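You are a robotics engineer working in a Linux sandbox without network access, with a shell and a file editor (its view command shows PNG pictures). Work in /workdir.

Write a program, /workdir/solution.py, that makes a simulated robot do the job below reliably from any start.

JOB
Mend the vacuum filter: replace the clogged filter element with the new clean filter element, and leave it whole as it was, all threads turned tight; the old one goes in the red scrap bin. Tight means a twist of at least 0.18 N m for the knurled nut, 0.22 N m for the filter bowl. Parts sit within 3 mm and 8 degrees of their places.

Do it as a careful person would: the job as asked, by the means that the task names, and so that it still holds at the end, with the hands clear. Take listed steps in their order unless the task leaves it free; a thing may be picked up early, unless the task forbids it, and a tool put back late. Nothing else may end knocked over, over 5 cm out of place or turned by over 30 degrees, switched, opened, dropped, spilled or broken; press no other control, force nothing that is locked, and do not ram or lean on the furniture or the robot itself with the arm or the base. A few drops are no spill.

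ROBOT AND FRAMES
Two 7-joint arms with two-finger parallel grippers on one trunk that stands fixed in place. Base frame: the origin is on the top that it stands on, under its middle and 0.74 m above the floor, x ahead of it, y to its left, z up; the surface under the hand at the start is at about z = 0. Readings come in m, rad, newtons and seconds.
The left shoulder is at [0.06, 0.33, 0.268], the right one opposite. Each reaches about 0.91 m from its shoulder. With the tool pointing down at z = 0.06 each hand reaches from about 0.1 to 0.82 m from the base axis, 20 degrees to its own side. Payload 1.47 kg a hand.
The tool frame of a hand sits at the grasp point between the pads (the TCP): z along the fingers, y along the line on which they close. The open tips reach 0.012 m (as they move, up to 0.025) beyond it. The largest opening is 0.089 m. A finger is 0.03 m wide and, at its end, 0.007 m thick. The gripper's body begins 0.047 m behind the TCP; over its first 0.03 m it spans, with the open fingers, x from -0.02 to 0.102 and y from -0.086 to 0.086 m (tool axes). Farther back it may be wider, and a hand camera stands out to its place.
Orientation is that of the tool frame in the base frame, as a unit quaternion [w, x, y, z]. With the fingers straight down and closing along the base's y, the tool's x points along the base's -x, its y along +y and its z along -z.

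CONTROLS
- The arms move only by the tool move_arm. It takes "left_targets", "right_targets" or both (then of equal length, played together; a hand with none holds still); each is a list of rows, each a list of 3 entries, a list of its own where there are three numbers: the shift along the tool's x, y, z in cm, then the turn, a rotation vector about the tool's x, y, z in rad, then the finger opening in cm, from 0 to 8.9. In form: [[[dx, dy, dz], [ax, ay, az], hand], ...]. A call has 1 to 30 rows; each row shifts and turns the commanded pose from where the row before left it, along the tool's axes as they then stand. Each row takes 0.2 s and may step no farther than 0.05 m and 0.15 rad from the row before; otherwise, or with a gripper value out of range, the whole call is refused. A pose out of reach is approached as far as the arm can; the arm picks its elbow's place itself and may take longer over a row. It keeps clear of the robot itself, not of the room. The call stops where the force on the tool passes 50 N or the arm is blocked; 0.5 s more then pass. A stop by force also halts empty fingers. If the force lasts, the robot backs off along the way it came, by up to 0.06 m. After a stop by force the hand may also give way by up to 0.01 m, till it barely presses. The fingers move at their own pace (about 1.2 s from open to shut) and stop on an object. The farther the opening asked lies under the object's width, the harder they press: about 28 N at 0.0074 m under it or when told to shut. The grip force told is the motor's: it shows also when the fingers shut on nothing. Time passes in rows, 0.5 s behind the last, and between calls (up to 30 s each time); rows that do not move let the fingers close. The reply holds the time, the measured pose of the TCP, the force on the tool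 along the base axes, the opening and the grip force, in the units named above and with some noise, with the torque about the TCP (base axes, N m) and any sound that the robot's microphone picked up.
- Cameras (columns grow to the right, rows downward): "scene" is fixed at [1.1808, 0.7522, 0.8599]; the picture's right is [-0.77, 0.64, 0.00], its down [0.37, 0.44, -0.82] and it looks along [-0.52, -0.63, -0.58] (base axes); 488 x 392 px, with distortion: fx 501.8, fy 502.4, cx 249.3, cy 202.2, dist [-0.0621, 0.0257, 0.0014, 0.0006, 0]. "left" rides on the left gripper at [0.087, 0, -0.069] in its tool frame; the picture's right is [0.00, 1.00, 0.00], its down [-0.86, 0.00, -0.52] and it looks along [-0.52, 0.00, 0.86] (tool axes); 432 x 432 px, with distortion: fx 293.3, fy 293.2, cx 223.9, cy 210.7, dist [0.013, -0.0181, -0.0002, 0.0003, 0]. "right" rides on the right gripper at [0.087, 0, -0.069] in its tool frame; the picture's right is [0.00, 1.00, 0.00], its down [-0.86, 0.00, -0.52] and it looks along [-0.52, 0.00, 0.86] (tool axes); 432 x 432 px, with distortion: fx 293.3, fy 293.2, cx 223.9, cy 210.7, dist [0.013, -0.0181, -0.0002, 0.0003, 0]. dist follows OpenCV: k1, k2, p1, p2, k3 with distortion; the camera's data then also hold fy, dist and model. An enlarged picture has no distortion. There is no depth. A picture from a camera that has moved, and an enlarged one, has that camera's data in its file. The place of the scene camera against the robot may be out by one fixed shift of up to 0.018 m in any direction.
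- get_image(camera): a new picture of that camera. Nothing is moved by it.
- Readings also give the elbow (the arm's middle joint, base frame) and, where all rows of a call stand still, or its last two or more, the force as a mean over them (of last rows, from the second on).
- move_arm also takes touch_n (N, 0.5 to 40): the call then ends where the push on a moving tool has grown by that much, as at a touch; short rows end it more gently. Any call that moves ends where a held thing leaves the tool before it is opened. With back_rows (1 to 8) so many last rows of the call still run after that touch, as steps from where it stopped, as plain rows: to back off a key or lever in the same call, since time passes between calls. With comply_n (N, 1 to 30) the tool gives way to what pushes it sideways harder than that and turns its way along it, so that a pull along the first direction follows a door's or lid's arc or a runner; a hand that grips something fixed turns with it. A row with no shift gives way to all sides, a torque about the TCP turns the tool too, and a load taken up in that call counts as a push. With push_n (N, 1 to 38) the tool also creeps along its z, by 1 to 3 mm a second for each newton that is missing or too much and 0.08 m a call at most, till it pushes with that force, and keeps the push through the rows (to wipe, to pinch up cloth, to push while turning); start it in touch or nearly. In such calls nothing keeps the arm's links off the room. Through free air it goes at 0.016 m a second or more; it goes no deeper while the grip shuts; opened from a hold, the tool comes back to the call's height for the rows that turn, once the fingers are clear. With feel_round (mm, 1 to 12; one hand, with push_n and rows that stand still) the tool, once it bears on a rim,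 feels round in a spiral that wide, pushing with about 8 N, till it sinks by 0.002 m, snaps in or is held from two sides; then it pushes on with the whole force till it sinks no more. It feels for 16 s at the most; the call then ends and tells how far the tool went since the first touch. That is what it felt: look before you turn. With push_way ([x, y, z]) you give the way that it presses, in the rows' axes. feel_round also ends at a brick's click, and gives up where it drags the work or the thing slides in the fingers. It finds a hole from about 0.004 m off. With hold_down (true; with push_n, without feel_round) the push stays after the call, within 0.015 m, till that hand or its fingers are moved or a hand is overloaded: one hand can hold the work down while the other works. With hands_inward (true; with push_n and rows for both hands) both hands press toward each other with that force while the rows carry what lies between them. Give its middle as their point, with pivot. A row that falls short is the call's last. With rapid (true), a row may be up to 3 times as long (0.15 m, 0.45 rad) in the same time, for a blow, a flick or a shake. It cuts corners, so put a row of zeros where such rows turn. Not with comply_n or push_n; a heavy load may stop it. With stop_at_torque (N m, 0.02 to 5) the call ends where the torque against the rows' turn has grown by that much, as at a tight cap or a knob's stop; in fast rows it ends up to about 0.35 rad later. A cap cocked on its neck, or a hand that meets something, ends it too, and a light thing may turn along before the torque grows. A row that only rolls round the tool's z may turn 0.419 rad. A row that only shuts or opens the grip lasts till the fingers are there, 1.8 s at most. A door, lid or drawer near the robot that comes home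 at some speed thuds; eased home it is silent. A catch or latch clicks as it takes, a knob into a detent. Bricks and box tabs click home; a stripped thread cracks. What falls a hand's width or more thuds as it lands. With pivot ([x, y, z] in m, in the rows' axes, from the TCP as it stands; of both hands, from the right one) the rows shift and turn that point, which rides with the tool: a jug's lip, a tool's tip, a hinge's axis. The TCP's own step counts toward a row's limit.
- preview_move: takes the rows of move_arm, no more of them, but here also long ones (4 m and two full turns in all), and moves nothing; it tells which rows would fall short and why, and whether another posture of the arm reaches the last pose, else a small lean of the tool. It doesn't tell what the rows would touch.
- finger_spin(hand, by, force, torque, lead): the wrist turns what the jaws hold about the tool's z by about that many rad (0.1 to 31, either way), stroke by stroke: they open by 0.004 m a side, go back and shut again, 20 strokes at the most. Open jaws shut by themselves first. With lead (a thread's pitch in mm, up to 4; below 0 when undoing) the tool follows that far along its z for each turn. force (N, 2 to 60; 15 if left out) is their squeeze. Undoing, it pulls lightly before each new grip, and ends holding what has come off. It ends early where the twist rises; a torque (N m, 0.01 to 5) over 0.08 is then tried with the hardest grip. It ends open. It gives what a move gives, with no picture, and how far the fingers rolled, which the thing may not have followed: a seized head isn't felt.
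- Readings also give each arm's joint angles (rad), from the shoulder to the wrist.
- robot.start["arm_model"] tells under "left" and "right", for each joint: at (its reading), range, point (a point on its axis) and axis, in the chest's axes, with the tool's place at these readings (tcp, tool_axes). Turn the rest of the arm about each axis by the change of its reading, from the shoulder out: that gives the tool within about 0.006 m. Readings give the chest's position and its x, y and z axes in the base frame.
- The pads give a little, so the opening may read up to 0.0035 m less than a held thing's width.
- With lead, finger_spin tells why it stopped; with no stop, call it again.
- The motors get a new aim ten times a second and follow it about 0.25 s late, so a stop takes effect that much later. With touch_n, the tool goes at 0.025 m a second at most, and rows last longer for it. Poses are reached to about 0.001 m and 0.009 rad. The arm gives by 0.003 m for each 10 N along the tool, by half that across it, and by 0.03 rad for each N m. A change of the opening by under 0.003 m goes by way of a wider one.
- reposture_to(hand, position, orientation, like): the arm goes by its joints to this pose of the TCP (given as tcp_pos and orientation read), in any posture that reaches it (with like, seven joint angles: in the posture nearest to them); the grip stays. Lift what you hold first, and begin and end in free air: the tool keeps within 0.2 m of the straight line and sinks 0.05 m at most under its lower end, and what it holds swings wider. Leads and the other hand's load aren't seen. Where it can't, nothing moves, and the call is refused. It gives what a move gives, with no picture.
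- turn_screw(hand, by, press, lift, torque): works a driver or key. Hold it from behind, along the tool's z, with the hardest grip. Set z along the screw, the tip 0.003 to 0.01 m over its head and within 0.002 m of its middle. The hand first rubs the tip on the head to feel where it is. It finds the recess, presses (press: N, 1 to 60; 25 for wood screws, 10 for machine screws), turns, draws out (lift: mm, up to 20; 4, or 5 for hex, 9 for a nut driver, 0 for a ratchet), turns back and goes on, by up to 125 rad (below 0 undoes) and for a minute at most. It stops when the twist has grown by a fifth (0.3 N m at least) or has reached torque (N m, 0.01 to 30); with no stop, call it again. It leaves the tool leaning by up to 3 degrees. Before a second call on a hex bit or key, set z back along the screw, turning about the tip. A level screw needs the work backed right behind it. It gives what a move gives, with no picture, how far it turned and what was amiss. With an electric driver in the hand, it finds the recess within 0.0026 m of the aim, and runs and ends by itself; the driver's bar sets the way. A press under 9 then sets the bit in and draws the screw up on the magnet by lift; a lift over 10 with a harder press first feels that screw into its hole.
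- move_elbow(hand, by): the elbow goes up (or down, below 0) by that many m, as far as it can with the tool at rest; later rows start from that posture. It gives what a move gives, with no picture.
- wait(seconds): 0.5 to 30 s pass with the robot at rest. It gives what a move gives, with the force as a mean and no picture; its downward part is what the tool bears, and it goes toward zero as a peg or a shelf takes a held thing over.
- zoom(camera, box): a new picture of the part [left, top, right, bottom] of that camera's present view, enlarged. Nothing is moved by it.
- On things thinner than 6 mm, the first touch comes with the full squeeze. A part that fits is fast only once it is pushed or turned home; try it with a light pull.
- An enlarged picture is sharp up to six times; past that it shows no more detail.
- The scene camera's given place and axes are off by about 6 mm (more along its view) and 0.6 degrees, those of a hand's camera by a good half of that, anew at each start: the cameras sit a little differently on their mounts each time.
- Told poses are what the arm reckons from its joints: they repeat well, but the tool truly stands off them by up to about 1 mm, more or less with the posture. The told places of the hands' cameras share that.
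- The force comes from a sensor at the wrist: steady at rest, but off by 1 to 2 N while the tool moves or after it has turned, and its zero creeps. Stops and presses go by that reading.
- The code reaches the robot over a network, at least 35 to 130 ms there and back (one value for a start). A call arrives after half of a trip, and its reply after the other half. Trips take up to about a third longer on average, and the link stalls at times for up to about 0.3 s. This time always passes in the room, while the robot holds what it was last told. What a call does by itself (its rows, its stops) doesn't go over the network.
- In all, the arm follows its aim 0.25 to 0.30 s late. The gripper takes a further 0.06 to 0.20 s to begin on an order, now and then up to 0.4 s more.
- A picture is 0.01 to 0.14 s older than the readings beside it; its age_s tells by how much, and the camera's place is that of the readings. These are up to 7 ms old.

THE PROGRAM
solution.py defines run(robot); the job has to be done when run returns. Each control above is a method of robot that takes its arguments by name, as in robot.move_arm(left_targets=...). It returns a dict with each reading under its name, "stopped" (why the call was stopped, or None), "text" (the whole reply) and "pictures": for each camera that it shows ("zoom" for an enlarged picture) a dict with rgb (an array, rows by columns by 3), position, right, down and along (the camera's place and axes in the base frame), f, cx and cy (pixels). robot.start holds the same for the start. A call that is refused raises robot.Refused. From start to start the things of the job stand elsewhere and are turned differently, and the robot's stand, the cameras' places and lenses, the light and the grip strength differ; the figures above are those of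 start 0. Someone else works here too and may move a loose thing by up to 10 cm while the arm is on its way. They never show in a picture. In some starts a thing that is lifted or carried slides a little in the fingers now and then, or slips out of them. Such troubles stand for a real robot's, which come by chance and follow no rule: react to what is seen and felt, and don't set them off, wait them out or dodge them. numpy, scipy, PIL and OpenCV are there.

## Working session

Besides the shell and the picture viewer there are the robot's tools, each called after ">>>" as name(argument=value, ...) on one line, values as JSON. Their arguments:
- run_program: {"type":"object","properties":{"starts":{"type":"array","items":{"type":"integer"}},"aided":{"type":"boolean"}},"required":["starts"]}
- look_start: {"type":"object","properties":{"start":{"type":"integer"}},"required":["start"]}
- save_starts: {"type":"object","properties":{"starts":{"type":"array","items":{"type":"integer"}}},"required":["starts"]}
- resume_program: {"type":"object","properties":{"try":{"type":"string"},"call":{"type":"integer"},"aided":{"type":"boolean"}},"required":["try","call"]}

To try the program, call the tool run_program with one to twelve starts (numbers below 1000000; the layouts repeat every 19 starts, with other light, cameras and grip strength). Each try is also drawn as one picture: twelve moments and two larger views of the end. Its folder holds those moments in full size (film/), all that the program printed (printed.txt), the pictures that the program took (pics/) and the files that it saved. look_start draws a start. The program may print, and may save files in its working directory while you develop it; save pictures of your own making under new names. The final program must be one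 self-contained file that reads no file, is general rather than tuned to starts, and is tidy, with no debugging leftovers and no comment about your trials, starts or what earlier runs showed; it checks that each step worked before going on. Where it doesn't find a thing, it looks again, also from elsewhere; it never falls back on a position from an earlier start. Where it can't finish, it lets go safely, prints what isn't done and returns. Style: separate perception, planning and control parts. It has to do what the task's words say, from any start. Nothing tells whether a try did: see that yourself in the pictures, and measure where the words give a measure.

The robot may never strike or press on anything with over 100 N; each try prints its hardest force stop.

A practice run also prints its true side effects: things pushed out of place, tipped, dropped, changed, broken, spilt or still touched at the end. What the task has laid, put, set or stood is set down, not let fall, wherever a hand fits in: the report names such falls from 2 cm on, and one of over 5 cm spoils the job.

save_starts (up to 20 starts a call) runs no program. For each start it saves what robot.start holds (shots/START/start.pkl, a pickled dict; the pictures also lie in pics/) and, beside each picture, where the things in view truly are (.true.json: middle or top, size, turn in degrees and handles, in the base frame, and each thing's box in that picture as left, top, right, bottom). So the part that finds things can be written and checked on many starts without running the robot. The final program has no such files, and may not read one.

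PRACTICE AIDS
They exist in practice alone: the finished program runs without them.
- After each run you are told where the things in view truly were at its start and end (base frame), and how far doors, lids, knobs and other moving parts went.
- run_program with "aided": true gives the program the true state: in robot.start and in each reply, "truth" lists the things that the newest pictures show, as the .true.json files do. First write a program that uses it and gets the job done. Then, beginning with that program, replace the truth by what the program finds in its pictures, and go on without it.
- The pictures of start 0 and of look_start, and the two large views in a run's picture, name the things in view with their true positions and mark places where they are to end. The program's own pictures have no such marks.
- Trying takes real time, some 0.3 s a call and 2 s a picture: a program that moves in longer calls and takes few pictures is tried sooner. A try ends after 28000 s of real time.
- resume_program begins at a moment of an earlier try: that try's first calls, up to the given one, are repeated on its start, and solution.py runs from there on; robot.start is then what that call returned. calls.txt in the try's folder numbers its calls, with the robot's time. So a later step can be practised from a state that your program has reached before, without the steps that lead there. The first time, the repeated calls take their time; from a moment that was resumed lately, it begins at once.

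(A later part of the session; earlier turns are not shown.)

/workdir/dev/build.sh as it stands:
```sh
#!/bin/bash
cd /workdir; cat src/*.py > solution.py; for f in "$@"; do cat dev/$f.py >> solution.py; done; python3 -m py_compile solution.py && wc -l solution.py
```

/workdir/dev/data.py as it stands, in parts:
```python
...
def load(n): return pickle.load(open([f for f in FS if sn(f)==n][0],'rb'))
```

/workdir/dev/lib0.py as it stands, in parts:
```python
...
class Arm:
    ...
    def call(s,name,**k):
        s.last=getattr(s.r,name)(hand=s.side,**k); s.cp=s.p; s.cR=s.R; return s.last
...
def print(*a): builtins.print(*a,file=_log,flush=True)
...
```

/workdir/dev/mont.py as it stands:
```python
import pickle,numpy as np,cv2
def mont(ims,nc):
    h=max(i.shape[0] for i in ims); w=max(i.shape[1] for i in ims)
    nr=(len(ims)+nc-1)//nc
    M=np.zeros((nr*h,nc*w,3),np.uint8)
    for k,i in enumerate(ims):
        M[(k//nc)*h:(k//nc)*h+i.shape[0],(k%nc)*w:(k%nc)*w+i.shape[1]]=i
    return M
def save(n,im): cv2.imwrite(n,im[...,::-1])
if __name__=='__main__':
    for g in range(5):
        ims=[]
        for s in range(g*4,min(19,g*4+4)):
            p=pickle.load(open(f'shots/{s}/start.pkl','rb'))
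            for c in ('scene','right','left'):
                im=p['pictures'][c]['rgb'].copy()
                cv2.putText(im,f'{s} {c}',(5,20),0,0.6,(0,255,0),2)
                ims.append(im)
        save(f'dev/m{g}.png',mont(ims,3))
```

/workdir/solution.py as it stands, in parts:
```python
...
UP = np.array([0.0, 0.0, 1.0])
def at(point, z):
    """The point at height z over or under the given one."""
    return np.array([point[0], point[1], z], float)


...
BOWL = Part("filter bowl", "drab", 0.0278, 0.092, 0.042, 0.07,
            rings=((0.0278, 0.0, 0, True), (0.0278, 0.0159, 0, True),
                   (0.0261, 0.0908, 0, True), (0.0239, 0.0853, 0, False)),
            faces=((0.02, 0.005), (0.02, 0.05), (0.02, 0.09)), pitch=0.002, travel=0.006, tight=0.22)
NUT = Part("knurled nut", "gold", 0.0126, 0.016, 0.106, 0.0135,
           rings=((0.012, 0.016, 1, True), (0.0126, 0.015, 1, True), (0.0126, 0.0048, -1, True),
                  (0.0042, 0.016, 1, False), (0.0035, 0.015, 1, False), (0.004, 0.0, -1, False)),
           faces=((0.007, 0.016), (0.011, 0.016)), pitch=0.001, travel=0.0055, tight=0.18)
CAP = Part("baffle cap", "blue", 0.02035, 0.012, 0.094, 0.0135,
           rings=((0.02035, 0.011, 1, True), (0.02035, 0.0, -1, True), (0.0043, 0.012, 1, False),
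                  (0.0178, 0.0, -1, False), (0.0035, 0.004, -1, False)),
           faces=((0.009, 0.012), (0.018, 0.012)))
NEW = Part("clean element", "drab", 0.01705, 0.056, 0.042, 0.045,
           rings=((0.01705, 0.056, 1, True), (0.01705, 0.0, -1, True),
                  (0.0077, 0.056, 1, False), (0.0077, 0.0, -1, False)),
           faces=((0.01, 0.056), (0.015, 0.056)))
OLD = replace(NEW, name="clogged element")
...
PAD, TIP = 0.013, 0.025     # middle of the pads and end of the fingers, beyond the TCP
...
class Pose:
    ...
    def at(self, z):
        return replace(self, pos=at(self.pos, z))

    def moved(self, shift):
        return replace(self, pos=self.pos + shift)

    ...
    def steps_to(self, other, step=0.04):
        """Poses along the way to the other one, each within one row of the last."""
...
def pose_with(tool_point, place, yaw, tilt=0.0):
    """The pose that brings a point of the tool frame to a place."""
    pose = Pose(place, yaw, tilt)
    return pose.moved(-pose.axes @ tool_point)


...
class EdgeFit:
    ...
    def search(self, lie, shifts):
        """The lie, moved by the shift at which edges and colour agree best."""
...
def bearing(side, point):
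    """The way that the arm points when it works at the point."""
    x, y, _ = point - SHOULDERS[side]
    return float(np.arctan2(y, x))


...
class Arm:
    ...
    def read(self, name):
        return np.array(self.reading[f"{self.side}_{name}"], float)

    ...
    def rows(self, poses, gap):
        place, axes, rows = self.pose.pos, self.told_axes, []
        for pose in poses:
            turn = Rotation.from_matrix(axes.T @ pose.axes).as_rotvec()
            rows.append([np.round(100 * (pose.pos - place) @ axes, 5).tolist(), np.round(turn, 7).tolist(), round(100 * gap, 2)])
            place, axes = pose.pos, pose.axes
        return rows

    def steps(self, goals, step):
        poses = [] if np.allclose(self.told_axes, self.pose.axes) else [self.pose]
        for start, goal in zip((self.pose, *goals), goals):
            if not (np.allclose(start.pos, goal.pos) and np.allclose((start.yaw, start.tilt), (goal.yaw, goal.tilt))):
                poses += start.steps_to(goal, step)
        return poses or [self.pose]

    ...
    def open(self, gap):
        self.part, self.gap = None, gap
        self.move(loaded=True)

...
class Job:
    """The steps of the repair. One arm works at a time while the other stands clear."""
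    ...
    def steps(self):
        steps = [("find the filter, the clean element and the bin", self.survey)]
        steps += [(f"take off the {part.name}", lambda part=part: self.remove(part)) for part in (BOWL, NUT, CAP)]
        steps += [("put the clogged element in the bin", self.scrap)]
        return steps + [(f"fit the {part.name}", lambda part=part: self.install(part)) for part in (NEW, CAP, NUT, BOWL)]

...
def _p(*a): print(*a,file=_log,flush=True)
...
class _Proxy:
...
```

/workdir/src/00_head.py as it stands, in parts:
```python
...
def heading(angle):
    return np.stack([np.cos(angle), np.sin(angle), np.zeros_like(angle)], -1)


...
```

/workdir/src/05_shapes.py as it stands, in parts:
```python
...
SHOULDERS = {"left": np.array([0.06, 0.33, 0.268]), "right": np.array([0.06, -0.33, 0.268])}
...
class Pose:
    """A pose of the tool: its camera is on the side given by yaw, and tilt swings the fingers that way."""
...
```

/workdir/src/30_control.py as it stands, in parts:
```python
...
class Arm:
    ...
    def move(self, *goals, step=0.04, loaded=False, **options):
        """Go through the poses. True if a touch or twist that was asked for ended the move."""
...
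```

```bash
cd /workdir; cat > dev/lg.sh <<'E'
#!/bin/bash
cut -c1-${W:-230} /workdir/runs/$1/log.txt | grep -v 'zoom\|>> take \|^  File\|^    [~^a-z]\|^ *[~^]' | sed 's/move_arm/mv/; s/  */ /g'
E
chmod +x dev/lg.sh; dev/lg.sh 018_start114 | tail -14; echo; dev/lg.sh 018_start117 | sed -n '/>> scrap/,$p'; echo; dev/lg.sh 018_start102 | sed -n '/>> scrap/,$p' | head -24; ls runs/018_start114
```

```text
 55 76.1 l mv 1 [579.2 -39.4 130.1] F [0.2, 0.7, 0.6] Tz 0.01 gap 0.0548 24.1 q [ 0.3 0.7 0.4 1.4 -0.3 1.1 -2.5] el 0.05 
 56 79.5 l mv 14 [579.4 -39.5 132. ] F [0.0, -0.3, -1.2] Tz 0.01 gap 0.0548 24.1 q [ 1. 0.7 -0.6 1.4 0.4 1.1 2.6] el -0.06 
 T filter bowl [0.58, -0.04, 0.095] tilt 1 yaw -22.0 [0.049, 0.142]
 57 80.7 l mv 3 {'touch_n': 4} [579.1 -39.7 137.7] F [-0.3, -0.2, -0.5] Tz -0.01 gap 0.0548 23.9 q [ 1. 0.7 -0.6 1.4 0.4 1.2 2.6] el -0.06 
 T filter bowl [0.58, -0.041, 0.101] tilt 0 yaw -23.0 [0.055, 0.147]
 = grip Lie[ 0.2 0. 83. ][-0. -0. -1.]
 58 82.1 l mv 4 [578.6 -39.2 218.6] F [0.0, 0.0, -0.1] Tz 0.0 gap 0.0459 0.1 q [ 1. 0.7 -0.6 1.2 0.4 1.3 2.6] el -0.05 
 T baffle cap [0.581, -0.04, 0.1] tilt 0 yaw -180.0 [0.094, 0.106]
 T filter bowl [0.584, -0.039, 0.1] tilt 4 yaw -18.0 [0.051, 0.149]
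!! take_off Dropped('the filter bowl slipped out of the fingers')
!! remove Dropped('the filter bowl slipped out of the fingers')
Traceback (most recent call last):
<run_path>.Dropped: the filter bowl slipped out of the fingers


>> scrap []
 = scrap_plans [] [[0.0172,right,0.0000],[0.0167,left,0.0000]] 3.5s
 137 224.3 r mv 28 [ 274.7 -281.8 629.7] F [0.1, 1.7, -0.1] Tz -0.01 gap 0.0601 0.0 q [ 0.3 -0.2 -0. 0.9 -0. 2.4 0. ] el -0.0 
>> calibrate []
>> travel [Pose[289.4 -70.8 143. ],1.05,0.00]
 138 228.6 l mv 15 [289.6 -69.7 141.4] F [5.0, 2.3, 0.7] Tz 0.02 gap 0.0887 0.1 q [ 0.3 0.1 0.8 2.2 -0.1 0.9 2.2] el 0.02 
 = fit_standing [clogged element] [Lie[291.8 -69.3 42.1][0. 0. 1.],0.8480] 0.5s
>> travel [Pose[289.4 -70.8 143. ],-1.05,0.00]
 140 231.2 l mv 6 [289.2 -70.2 141.5] F [5.1, 2.6, 0.3] Tz 0.01 gap 0.0887 0.1 q [ 0.2 0.1 0.9 2.2 -0.1 0.9 0.1] el 0.03 
 = fit_standing [clogged element] [Lie[288.7 -71.7 42.8][-0. -0. 1.],0.8446] 0.6s
>> travel [Pose[289.4 -70.8 143. ],-3.15,0.00]
 142 233.9 l mv 6 [289.7 -69.9 141.7] F [0.5, 0.6, -0.3] Tz 0.01 gap 0.0887 0.1 q [-0.1 0.2 1.1 2.2 -0.2 0.9 -1.9] el 0.05 
 = fit_standing [clogged element] [Lie[288.2 -67.1 42. ][-0. 0. 1.],0.7992] 0.5s
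 = stud [ 0.2895 -0.0694 0. ] [-0.0014 -0.002 0.0003]
 144 240.1 l mv 25 [241.1 206.7 628.1] F [5.7, 2.5, 0.9] Tz 0.01 gap 0.0887 0.1 q [-0.7 -0.4 0.6 0.9 0.4 2.5 -0.5] el -0.08 
>> take_off [clogged element,0.0000]
>> travel [Pose[289.4 -70.8 153. ],0.85,0.00]
 145 244.2 r mv 14 [289.1 -71.1 152.8] F [0.0, 1.6, 0.3] Tz 0.0 gap 0.0536 0.1 q [ 0.6 -0.3 0.3 2.6 0.1 0.9 -0.1] el 0.03 
 = fit_on_stud [clogged element] [Lie[288.7 -71.3 41.2][ 0. -0. 1.],0.8585] 0.1s
 147 247.2 r mv 11 {'touch_n': 6} [288.9 -71. 98.1] F [0.3, 0.1, -0.3] Tz 0.0 gap 0.0536 0.0 q [ 0.5 -0.2 0.3 2.7 0.1 0.7 -0.1] el 0.02 
 148 249.2 r mv 1 [288.9 -71.2 99.3] F [0.1, -0.1, 0.1] Tz -0.01 gap 0.0332 27.4 q [ 0.5 -0.2 0.3 2.7 0.1 0.7 -0.1] el 0.02 
 = grip Lie[-0.3 -0. 58.1][ 0. 0. -1.]
 149 250.6 r mv 4 [288.7 -70.9 184.2] F [0.1, 0.3, -0.7] Tz -0.01 gap 0.0332 27.2 q [ 0.6 -0.4 0.3 2.5 0.1 1. -0.1] el 0.03 
 T clogged filter element [0.29, -0.07, 0.155] tilt 0 yaw -90.0 [0.127, 0.183]
>> drop_in_bin []
 T clogged filter element [0.29, -0.069, 0.155] tilt 0 yaw -90.0 [0.127, 0.183]
>> travel [Pose[243.6 215.6 158.1],1.27,0.00]
 151 254.7 r mv 11 [242.1 215.4 158. ] F [-0.2, -0.1, -0.2] Tz -0.01 gap 0.0332 27.4 q [ 0.8 0.5 0.5 1.7 -0.3 1. 0.1] el -0.05 
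 T clogged filter element [0.243, 0.217, 0.129] tilt 0 yaw -65.0 [0.101, 0.157]
 T clogged filter element [0.243, 0.217, 0.128] tilt 0 yaw -65.0 [0.1, 0.157]
 = fit_held [clogged element] [Lie[242.2 214.9 99.4][-0. 0. 1.],0.8363] 0.2s
 = grip Lie[-0.6 0. 58.6][ 0. 0. -1.]
 153 get_image {'camera': 'right'}
 T clogged filter element [0.243, 0.216, 0.128] tilt 0 yaw -65.0 [0.1, 0.157]
 = find_bin [] [[0.246 0.218 0. ],1.1170] 1.2s
 154 261.3 r mv 21 {'touch_n': 3} [242.2 216.1 60.1] F [0.1, 0.4, 0.3] Tz 0.0 gap 0.0332 27.6 q [ 0.9 0.6 0.4 1.8 -0.3 0.8 0.2] el -0.06 {'stopped': '21 (right hand): touch'}
 T clogged filter element [0.243, 0.218, 0.031] tilt 0 yaw -65.0 [0.003, 0.059]
 155 262.6 r mv 1 [241.6 214.8 60.2] F [0.1, 0.3, -0.2] Tz 0.0 gap 0.044 0.1 q [ 0.9 0.6 0.4 1.8 -0.3 0.8 0.2] el -0.06 
 T clogged filter element [0.242, 0.217, 0.031] tilt 0 yaw -65.0 [0.003, 0.059]
 156 263.8 r mv 3 [241.8 215. 124.9] F [0.2, 0.2, -0.3] Tz -0.02 gap 0.044 0.1 q [ 0.8 0.5 0.5 1.7 -0.3 1. 0.2] el -0.05 
 157 get_image {'camera': 'right'}
>> install [clean element]
>> pick_up [clean element,[right,left]]
 158 265.7 r mv 20 [244. 197.2 329.5] F [0.2, 0.4, 0.1] Tz 0.0 gap 0.044 0.0 q [ 0.8 0.3 0.5 1.4 -0.2 1.5 0.1] el -0.03 
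!! pick_up Trouble('the right arm did not get where it was sent')
!! install Trouble('the right arm did not get where it was sent')
Traceback (most recent call last):
<run_path>.Trouble: the right arm did not get where it was sent


>> scrap []
 = scrap_plans [] [[0.0092,right,0.2000],[-0.0121,left,0.0000]] 2.7s
>> take_off [clogged element,0.2000]
>> travel [Pose[139.7 78.2 153. ],1.38,0.20]
 151 232.9 r mv 10 [139.6 78.5 152.6] F [-0.1, -0.3, 0.2] Tz 0.02 gap 0.0537 0.0 q [ 0.8 -0.2 0.6 2.5 0.2 0.6 -0.2] el 0.04 
 = fit_on_stud [clogged element] [Lie[140. 80.4 41.4][-0. -0. 1.],0.7955] 0.0s
 153 235.9 r mv 11 {'touch_n': 6} [139.3 77.8 98.3] F [0.1, 0.2, 0.2] Tz 0.01 gap 0.0537 0.0 q [ 0.7 -0.1 0.7 2.6 0.1 0.4 -0.1] el 0.01 
 154 237.4 r mv 1 [139.3 77.8 98.4] F [0.2, 0.1, 0.6] Tz 0.01 gap 0.034 23.6 q [ 0.7 -0.1 0.7 2.6 0.1 0.4 -0.1] el 0.01 
 = grip Lie[-8.7 0. 56.4][ 0.2 0. -0.98]
 155 238.8 r mv 4 [139.3 77.5 183.7] F [0.1, 0.3, -0.3] Tz 0.0 gap 0.034 22.8 q [ 0.8 -0.3 0.6 2.5 0.3 0.7 -0.2] el 0.05 
 T clogged filter element [0.14, 0.08, 0.155] tilt 0 yaw -74.0 [0.127, 0.183]
>> drop_in_bin []
 156 preview right hand would fall short: row 4, 5, 6, 7, 8, 9, 10, 11 (row 4: the arm would meet the other arm; short by 0.007 m and 0.035 rad; another posture of the arm reaches the last pose)
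 157 preview right hand would fall short: row 4, 5, 6, 7, 8, 9, 10 (row 4: the arm would meet the other arm; short by 0.011 m and 0.035 rad; another posture of the arm reaches the last pose)
 158 preview right hand would fall short: row 4, 5, 6, 7, 8, 9 (row 4: the arm would meet the other arm; short by 0.039 m and 0.07 rad; another posture of the arm reaches the last pose)
 159 preview right hand would fall short: row 3, 4, 5, 6, 7, 8 (row 3: the arm would meet the other arm; short by 0.007 m and 0.035 rad; another posture of the arm reaches the last pose)
 160 preview right hand would fall short: row 10, 11, 12, 13, 15 (row 10: the arm would meet the other arm; short by 0.007 m and 0.087 rad; no clear posture reaches the last pose from here; it does with the tool t
 161 preview right hand would fall short: row 3, 4, 5, 6, 7, 8 (row 3: the arm would meet the other arm; short by 0.021 m and 0.14 rad; no clear posture reaches the last pose from here; it does with the tool turne
 162 preview right hand would fall short: row 7, 8, 9 (row 7: the arm would meet the other arm; short by 0.02 m and 0.122 rad; another posture of the arm reaches the last pose)
 163 preview right hand would fall short: row 8, 9, 10, 11 (row 8: the arm would meet the other arm; short by 0.005 m and 0.035 rad; another posture of the arm reaches the last pose)
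 164 preview right hand would fall short: row 10, 11, 12, 13, 14, 15, 16, 17, 18, 19, 20, 21 (row 10: the arm would meet the other arm; short by 0.011 m and 0.122 rad; no clear posture reaches the last pose from h
 165 preview right hand would fall short: row 3, 4, 5, 6, 7, 8, 9 (row 3: the arm would meet the other arm; short by 0.015 m and 0.122 rad; no clear posture reaches the last pose from here; it does with the tool t
 166 preview right hand would fall short: row 4, 5, 6, 7, 8, 9 (row 4: the arm would meet the other arm; short by 0.036 m and 0.017 rad; no clear posture reaches the last pose from here; it does with the tool turn
 167 preview right hand would fall short: row 9, 10, 11, 12, 13, 14, 15, 16, 17, 18, 19 (row 9: the arm would meet the other arm; short by 0.012 m and 0.122 rad; no clear posture reaches the last pose from here; i
calls.txt
film
film.png
log.txt
pics
printed.txt
rec.pkl
solution.py
```

View /workdir/runs/018_start102/film.png

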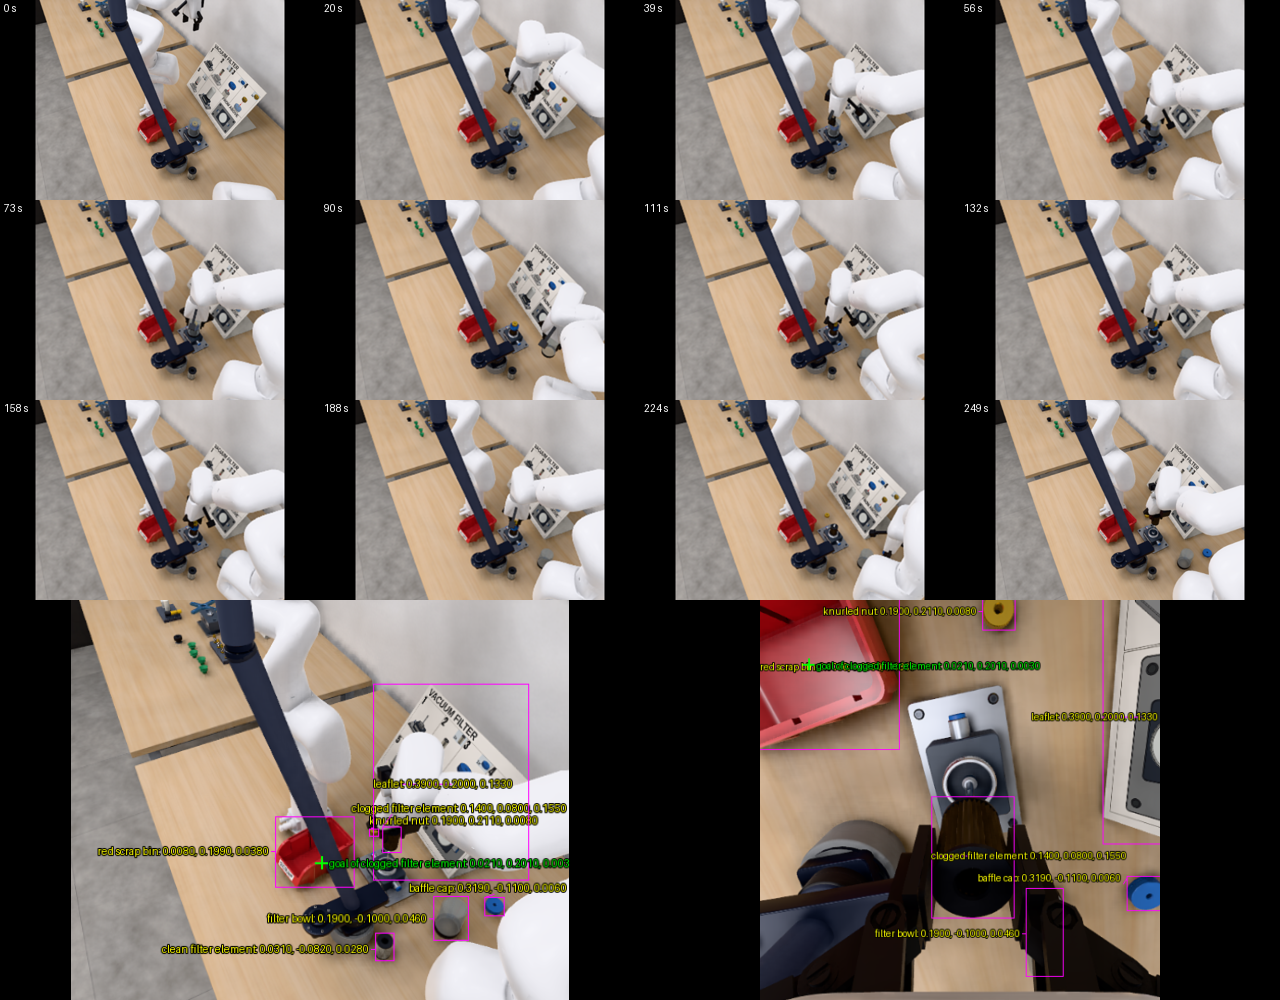

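```bash
cd /workdir && cat > dev/state.py <<'E'
"""state.py RUN CALL: replay the run's own program on its recording, dump the Job as it stands after that call."""
import sys, pickle, os, gc, numpy as np, tempfile
def records(run):
    out=[]
    with open(f'/workdir/runs/{run}/rec.pkl','rb') as f:
        try:
            while True: out.append(pickle.load(f))
        except EOFError: return out
class Stop(BaseException): pass
def plain(x):
    n=type(x).__name__
    if n=='Part': return ('@part',x.name)
    if n in('_Proxy','Fake'): return ('@robot',)
    if n in('Job','Arm','Bench','Lie','Pose','View'): return ('@obj',n,id(x),{k:plain(v) for k,v in vars(x).items() if k!='colours'})
    if isinstance(x,dict): return ('@dict',[(plain(k),plain(v)) for k,v in x.items()])
    if isinstance(x,list): return [plain(i) for i in x]
    if isinstance(x,tuple): return ('@tuple',[plain(i) for i in x])
    return x
if __name__=='__main__':
    run,N=sys.argv[1],int(sys.argv[2]); R=records(run)
    base=R[0][0]
    class Fake:
        class Refused(Exception): pass
        start=R[0][3]; n=0
        def __getattr__(s,name):
            def f(**k):
                s.n+=1
                if base+s.n>N: raise Stop
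                assert R[s.n][1]==name,(s.n,name,R[s.n][1])
                if isinstance(R[s.n][3],str): raise Fake.Refused(R[s.n][3])
                return R[s.n][3]
            return f
    os.chdir(tempfile.mkdtemp())
    import types; m=types.ModuleType('sol'); sys.modules['sol']=m; G=m.__dict__
    exec(open(f'/workdir/runs/{run}/solution.py').read(),G)
    jobs=[]; init=G['Job'].__init__
    def grab(s,*a): jobs.append(s); init(s,*a)
    G['Job'].__init__=grab
    try: G['run'](Fake())
    except Stop: pass
    os.makedirs('/workdir/dev/states',exist_ok=True)
    pickle.dump(plain(jobs[-1]),open(f'/workdir/dev/states/{run}_{N}.pkl','wb'))
    j=jobs[-1]; print([p.name for p in j.bench.fitted],{p.name:l.foot.round(3) for p,l in j.bench.loose.items()},j.arm.side,j.arm.part and j.arm.part.name)
E
python3 dev/state.py 018_start102 155; python3 dev/state.py 018_start117 157; python3 dev/state.py 018_start114 58
cat > dev/res.py <<'E'

def _revive(x,robot,memo):
    r=lambda y:_revive(y,robot,memo)
    if isinstance(x,list): return [r(i) for i in x]
    if not isinstance(x,tuple): return x
    if x[0]=='@part': return {p.name:p for p in(BOWL,NUT,CAP,NEW,OLD)}[x[1]]
    if x[0]=='@robot': return robot
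    if x[0]=='@dict': return {r(k):r(v) for k,v in x[1]}
    if x[0]=='@tuple': return tuple(r(i) for i in x[1])
    if x[2] not in memo:
        memo[x[2]]=o=object.__new__(globals()[x[1]]); o.__dict__.update({k:r(v) for k,v in x[3].items()})
    return memo[x[2]]
def _resume(robot,name):
    n=int(name.split('_')[-1]); _pk.dump((n,'start',{},robot.start),_rec)
    px=_Proxy(robot); px._n=n
    old=_revive(_pk.load(open(f'/workdir/dev/states/{name}.pkl','rb')),px,{})
    px.start=_pk.load(open('/workdir/runs/018_start102/rec.pkl','rb'))[3]
    job=Job(px)
    for s in job.arms: old.arms[s].__dict__={**vars(job.arms[s]),**vars(old.arms[s])}
    job.__dict__.update(vars(old)); return job
def run(robot):
    try: _probe(robot)
    except Exception:
        _p(_tb.format_exc()); print(_tb.format_exc()[-600:])
E
cat > dev/p1.py <<'E'
def _probe(robot):
    job=_resume(robot,'018_start102_155'); arm=job.arm; b=job.bench
    import re
    for place in ([0.045,0.195],[0.02,0.195]):
      for tilt in (0,0.25,0.5,0.7,-0.25,-0.5):
        out=[]
        for sw in np.linspace(-2.8,2.8,15):
            pose=pose_with(PAD*UP,at(place,0.05),bearing('right',at(place,0))+sw,tilt)
            goals=[replace(arm.pose,yaw=pose.yaw,tilt=tilt),pose.moved(0.085*UP),pose]
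            poses=arm.steps(goals[:1],0.08)[::-2][::-1]; n0=len(poses)
            poses+=goals[0].steps_to(goals[1])+goals[1].steps_to(goals[2])
            r=robot.preview_move(right_targets=arm.rows(poses,arm.gap))
            if 'every row is in reach' in r: out.append('OK')
            else:
                t=r['text']; m=re.search(r'\(row (\d+): (.*?);',t)
                out.append(f"{int(m[1])-n0}{m[2].split()[-1][:3]}")
        print(place,tilt,' '.join(f'{o:>6}' for o in out))
E
dev/build.sh wrap res p1
```

```text
[] {'clean element': array([0.562, 0.01 , 0.   ]), 'filter bowl': array([ 0.19 , -0.099,  0.   ]), 'knurled nut': array([0.191, 0.211, 0.   ]), 'baffle cap': array([ 0.32 , -0.111,  0.   ])} right clogged element
[] {'clean element': array([ 0.166, -0.249,  0.   ]), 'filter bowl': array([ 0.34 , -0.261,  0.   ]), 'knurled nut': array([0.218, 0.049, 0.   ]), 'baffle cap': array([0.34 , 0.069, 0.   ])} right None
, in <lambda>
  File "<string>", line 1162, in g
  File "<string>", line 1114, in remove
  File "<string>", line 1162, in g
  File "<string>", line 1056, in take_off
  File "<string>", line 830, in withdraw
  File "<string>", line 688, in move
sol.Dropped: the filter bowl slipped out of the fingers

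['clogged element', 'baffle cap', 'knurled nut'] {'clean element': array([ 0.455, -0.034,  0.   ])} left None
1245 solution.py
```

>>> resume_program(try="018_start102", call=155, aided=true)

```text
start 102: the program ran to its end; ended at 262 s after 180 calls; force stops 0; side effects: filter clogged is still touched; picture: runs/019_start102/film.png
truly, at the start (base frame, m): clean filter element middle [0.031, -0.082, 0.028], turned 27.0 degrees; baffle cap middle [0.14, 0.08, 0.1], turned -90.0 degrees; knurled nut middle [0.14, 0.08, 0.114], turned -90.0 degrees; filter bowl middle [0.14, 0.08, 0.088], turned -90.0 degrees; clogged filter element middle [0.14, 0.08, 0.07], turned -90.0 degrees; red scrap bin top [0.021, 0.201, 0.003], turned -82.0 degrees; leaflet middle [0.39, 0.2, 0.133], turned -96.0 degrees
truly, at the end (base frame, m): clean filter element middle [0.031, -0.082, 0.028], turned 27.0 degrees; baffle cap middle [0.319, -0.11, 0.006], turned -129.0 degrees; knurled nut middle [0.19, 0.211, 0.008], turned -97.0 degrees; filter bowl middle [0.19, -0.1, 0.046], turned 42.0 degrees; clogged filter element middle [0.14, 0.08, 0.155], turned -74.0 degrees; red scrap bin top [0.021, 0.201, 0.003], turned -82.0 degrees; red scrap bin middle [0.008, 0.199, 0.038], turned -82.0 degrees; leaflet middle [0.39, 0.2, 0.133], turned -96.0 degrees
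[0.045, 0.195] 0   3arm   3arm   3arm   3arm   3arm   3arm   2arm   1arm   1arm   3arm   3arm   3arm   3arm   3arm   3arm
[0.045, 0.195] 0.25   2arm   2arm   2arm   3arm   3arm   3arm   2arm   2arm   2arm   3arm   3arm   3arm   3arm   2arm   2arm
[0.045, 0.195] 0.5   0arm   1bod   1bod   3arm   4arm   3arm   3arm   3arm   3arm   3arm   4arm   3arm   3arm   2arm   2arm
[0.045, 0.195] 0.7  -2arm   0arm   2arm   5bod   1bod   2bod   3bod   3bod   4arm   4arm   4arm   4arm   3arm   2arm   1arm
[0.045, 0.195] -0.25   3arm   3arm   3arm   3arm   3arm   2arm   2arm   1arm   1arm   2arm   2arm   3arm   4arm   3arm   3arm
[0.045, 0.195] -0.5   4arm   4arm   4arm   3arm   3arm   2arm   1arm   1arm   0arm   1arm   3arm   4arm     OK     OK     OK
[0.02, 0.195] 0   3arm   4arm   3arm   3arm   3arm   3arm   2arm   1arm   1arm   3arm   3arm   3arm   3arm   3arm   3arm
[0.02, 0.195] 0.25   2arm   2arm   2arm   4arm   4arm   3arm   2arm   2arm   2arm   4arm   4arm   3arm   3arm   3arm   2arm
[0.02, 0.195] 0.5   0arm   1bod   2arm   5bod   4bod   4arm   3arm   3arm   3arm   5arm   4arm   4arm   3arm   2arm   2arm
[0.02, 0.195] 0.7  -1arm   0arm   8bod   5arm   1bod   2bod   4bod   4bod     OK     OK   5arm   4arm   3arm   2arm   1arm
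[0.02, 0.195] -0.25   4arm   4arm   4arm   3arm   3arm   2arm   2arm   1arm   1arm   2arm   3arm   5arm   4arm   4arm   5arm
[0.02, 0.195] -0.5     OK   5arm   4arm   4arm   3arm   2arm   1arm   1arm   0arm   1arm   4arm     OK     OK     OK     OK
```

```bash
cd /workdir && cat > dev/p1.py <<'E'
def _probe(robot):
    job=_resume(robot,'018_start102_155'); arm=job.arm; b=job.bench; L=job.arms['left']
    import re
    print(L.home,L.read('joint angles'),L.read('elbow'))
    for h in (L.home,0.2,0.8,1.5):
      L.move(Pose(at(SHOULDERS['left']+0.22*heading(h),0.63),h)); print(h,L.read('joint angles'),L.read('elbow'))
      robot.get_image(camera='scene')
      place=[0.03,0.195]
      for tilt in (0,0.3,-0.3):
        out=[]
        for sw in np.linspace(-2.8,2.8,15):
            pose=pose_with(PAD*UP,at(place,0.05),bearing('right',at(place,0))+sw,tilt)
            goals=[replace(arm.pose,yaw=pose.yaw,tilt=tilt),pose.moved(0.085*UP),pose]
            poses=arm.steps(goals[:1],0.08)[::-2][::-1]; n0=len(poses)
            poses+=goals[0].steps_to(goals[1])+goals[1].steps_to(goals[2])
            r=robot.preview_move(right_targets=arm.rows(poses,arm.gap))
            if 'every row is in reach' in r: out.append('OK')
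            else:
                t=r['text']; m=re.search(r'\(row (\d+): (.*?);',t)
                out.append(f"{int(m[1])-n0}{m[2].split()[-1][:3]}")
        print(tilt,' '.join(f'{o:>5}' for o in out))
E
dev/build.sh wrap res p1
```

```text
1249 solution.py
```

>>> resume_program(try="018_start102", call=155, aided=true)

```text
start 102: the program ran to its end; ended at 268 s after 188 calls; force stops 0; side effects: filter clogged is still touched; picture: runs/020_start102/film.png
truly, at the start (base frame, m): clean filter element middle [0.031, -0.082, 0.028], turned 27.0 degrees; baffle cap middle [0.14, 0.08, 0.1], turned -90.0 degrees; knurled nut middle [0.14, 0.08, 0.114], turned -90.0 degrees; filter bowl middle [0.14, 0.08, 0.088], turned -90.0 degrees; clogged filter element middle [0.14, 0.08, 0.07], turned -90.0 degrees; red scrap bin top [0.021, 0.201, 0.003], turned -82.0 degrees; leaflet middle [0.39, 0.2, 0.133], turned -96.0 degrees
truly, at the end (base frame, m): clean filter element middle [0.031, -0.082, 0.028], turned 27.0 degrees; baffle cap middle [0.319, -0.11, 0.006], turned -129.0 degrees; knurled nut middle [0.19, 0.211, 0.008], turned -97.0 degrees; filter bowl middle [0.19, -0.1, 0.046], turned 42.0 degrees; clogged filter element middle [0.14, 0.08, 0.155], turned -74.0 degrees; red scrap bin top [0.021, 0.201, 0.003], turned -82.0 degrees; red scrap bin middle [0.008, 0.199, 0.038], turned -82.0 degrees; leaflet middle [0.39, 0.2, 0.133], turned -96.0 degrees
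0.4775839889069628 [-0.199 -0.257 -0.157  0.96  -0.059  2.428  0.082] [0.034  0.3328 0.565 ]
0.4775839889069628 [-0.199 -0.255 -0.159  0.955 -0.059  2.433  0.08 ] [0.035  0.3331 0.5649]
0  3arm  4arm  3arm  3arm  3arm  3arm  2arm  1arm  1arm  3arm  3arm  3arm  3arm  3arm  3arm
0.3  2arm  2arm  2arm  4arm  4arm  4arm  3arm  2arm  2arm  4arm  4arm  3arm  3arm  3arm  2arm
-0.3  4arm  5arm  4arm  4arm  3arm  2arm  2arm  1arm  1arm  2arm  3arm  5arm  4arm  4arm  5arm
0.2 [-0.112 -0.251 -0.047  0.958 -0.021  2.429  0.03 ] [0.0381 0.33   0.5649]
0  3arm  3arm  3arm  3arm  3arm  3arm  3arm  1arm  1arm  3arm  3arm  3arm  3arm  4arm  3arm
0.3  2arm  2arm  2arm  3arm  4arm  4arm  3arm  2arm  2arm  4arm  4arm  3arm  3arm  3arm  2arm
-0.3  4arm  4arm  4arm  4arm  3arm  3arm  2arm  1arm  1arm  2arm  3arm  4arm  4arm  4arm  5arm
0.8 [-0.295 -0.262 -0.29   0.948 -0.103  2.442  0.145] [0.0289 0.336  0.564 ]
0  3arm  4arm  3arm  3arm  3arm  3arm  2arm  1arm  1arm  3arm  3arm  3arm  3arm  3arm  3arm
0.3  2arm  2arm  2arm  4arm  4arm  3arm  3arm  2arm  2arm  4arm  4arm  3arm  3arm  3arm  2arm
-0.3  5arm  5arm  4arm  4arm  3arm  2arm  2arm  1arm  1arm  2arm  3arm  5arm  5arm    OK  5arm
1.5 [-0.499 -0.328 -0.508  0.946 -0.244  2.466  0.326] [0.003  0.3279 0.5602]
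0  4arm  4arm  3arm  3arm  4arm  3arm  2arm  1arm  2arm  4arm  4arm  4arm  4arm  3arm  3arm
0.3  2arm  2arm  3arm  5bod  4arm  3arm  3arm  2arm    OK  5arm  4arm  4arm  3arm  3arm  2arm
-0.3    OK  5arm  4arm  3arm  3arm  2arm  2arm  1arm  2arm  2arm  3arm    OK    OK    OK    OK
```

```bash
cd /workdir && cat dev/pics.py; ls runs/018_start102/pics | head -30; python3 dev/pics.py 018_start102 '00[0-9]_[lr]*.png' 5 0.7; dev/lg.sh 018_start102 | head -32 | grep -v ' T '
```

```text
import sys,glob; sys.path.insert(0,'/workdir/dev')
from mont import *
run=glob.glob(f'/workdir/runs/{int(sys.argv[1]):03d}_*')[0]
pat=sys.argv[2] if len(sys.argv)>2 else '*'
fs=[f for p in pat.split(',') for f in sorted(glob.glob(f'{run}/pics/{p}.png')) if '/000_' not in f or p.startswith('000')]
nc=int(sys.argv[3]) if len(sys.argv)>3 else 3
sc=float(sys.argv[4]) if len(sys.argv)>4 else 1
ims=[]
for f in fs:
    im=cv2.imread(f)[...,::-1].copy(); im=cv2.resize(im,None,fx=sc,fy=sc,interpolation=cv2.INTER_AREA); cv2.putText(im,f.split('/')[-1][:-4],(3,14),0,0.5,(0,255,0),1); ims.append(im)
save('/workdir/dev/m.png',mont(ims,nc)); print(len(fs))
000_left.json
000_left.png
000_right.json
000_right.png
000_scene.json
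000_scene.png
001_left.json
001_left.png
003_left.json
003_left.png
005_left.json
005_left.png
006_right.json
006_right.png
009_right.json
009_right.png
011_right.json
011_right.png
017_right.json
017_right.png
019_right.json
019_right.png
021_right.json
021_right.png
022_zoom.json
022_zoom.png
025_zoom.json
025_zoom.png
028_zoom.json
028_zoom.png
>> survey []
 1 get_image {'camera': 'left'}
 2 2.0 l mv 6 [345.1 477.3 363.6] F [-1.5, -0.5, -0.3] Tz -0.06 gap 0.0887 0.0 q [-0.4 -0.5 -0.1 2.1 -0. 1.5 0.6] el 0.02 
 3 get_image {'camera': 'left'}
 4 4.0 l mv 6 [345. 478. 363.6] F [-1.3, -0.3, -0.2] Tz -0.06 gap 0.0887 0.0 q [ 0.1 -0.6 -0.4 2.1 -0.2 1.6 -1.3] el 0.09 
 5 get_image {'camera': 'left'}
 6 get_image {'camera': 'right'}
 7 6.0 r mv 6 [ 326.9 -330. 356.5] F [-0.7, -0.8, 0.3] Tz 0.08 gap 0.0887 0.0 q [ 0.3 -0.7 -0.2 2.3 -0.1 1.6 -0.9] el -0.06 
 8 get_image {'camera': 'right'}
 9 8.0 r mv 6 [ 326.6 -329.6 356.6] F [-0.7, -0.2, 0.3] Tz 0.06 gap 0.0887 0.0 q [-0.3 -0.7 0.2 2.3 0.1 1.6 0.9] el 0.06 
 10 get_image {'camera': 'right'}
 = find_bin [] [[0.008 0.192 0. ],4.8171] 1.4s
 = find_filter [] [[0.14 0.075 0. ],[0.15 0.045 0. ],[ 0.02 -0.01 0. ]] 0.8s
 11 13.8 l mv 14 [255.2 431.1 628.8] F [-1.3, -0.4, -0.6] Tz -0.08 gap 0.0887 0.0 q [-0.2 -0.3 -0.2 1. -0.1 2.4 0.1] el 0.01 
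 12 16.0 r mv 8 [ 327.2 -329.9 357.5] F [-0.4, -0.5, 0.2] Tz 0.04 gap 0.0887 0.2 q [ 0.6 -0.8 -0.4 2.3 -0.3 1.6 -1.8] el -0.12 
 13 19.8 r mv 12 [140.4 74.7 320. ] F [-0.1, 0.0, -0.2] Tz -0.01 gap 0.0887 0.1 q [ 1.2 -0.2 0.1 2. 0. 1.4 -2.1] el 0.01 
 14 get_image {'camera': 'right'}
 15 22.5 r mv 6 [139.6 74.7 319.7] F [-0.4, -0.2, 0.7] Tz 0.05 gap 0.0887 0.0 q [ 1. -0.2 0.4 2. 0.1 1.4 -0.1] el 0.03 
 16 get_image {'camera': 'right'}
 17 24.5 r mv 6 [139.5 74.8 320.1] F [-0.5, -0.5, 0.9] Tz 0.07 gap 0.0887 0.0 q [ 0.8 -0.3 0.5 2. 0.1 1.4 2. ] el 0.04 
 18 get_image {'camera': 'right'}
 = find_filter [] [[0.14 0.08 0. ],[-0.02 -0.005 0. ],[ 0.025 -0.015 0. ]] 0.4s
 = fit_standing [knurled nut] [Lie[136.8 80.5 101.9][-0. 0. 1.],0.6821] 0.4s
 = find_bin [] [[0.012 0.192 0. ],4.8869] 1.9s
>> calibrate []Traceback (most recent call last):
  File "/workdir/dev/pics.py", line 3, in <module>
    run=glob.glob(f'/workdir/runs/{int(sys.argv[1]):03d}_*')[0]
                                   ~~~^^^^^^^^^^^^^
ValueError: invalid literal for int() with base 10: '018_start102'
```

```bash
cd /workdir && sed -i "s|^run=.*|run=glob.glob(f'/workdir/runs/{int(sys.argv[1]):03d}_*')[0] if sys.argv[1].isdigit() else '/workdir/runs/'+sys.argv[1]|" dev/pics.py && python3 dev/pics.py 018_start102 '000_scene,00[1-9]_[lr]*,01[0-9]_[lr]*,021_r*' 4 0.75
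```

```text
10
```

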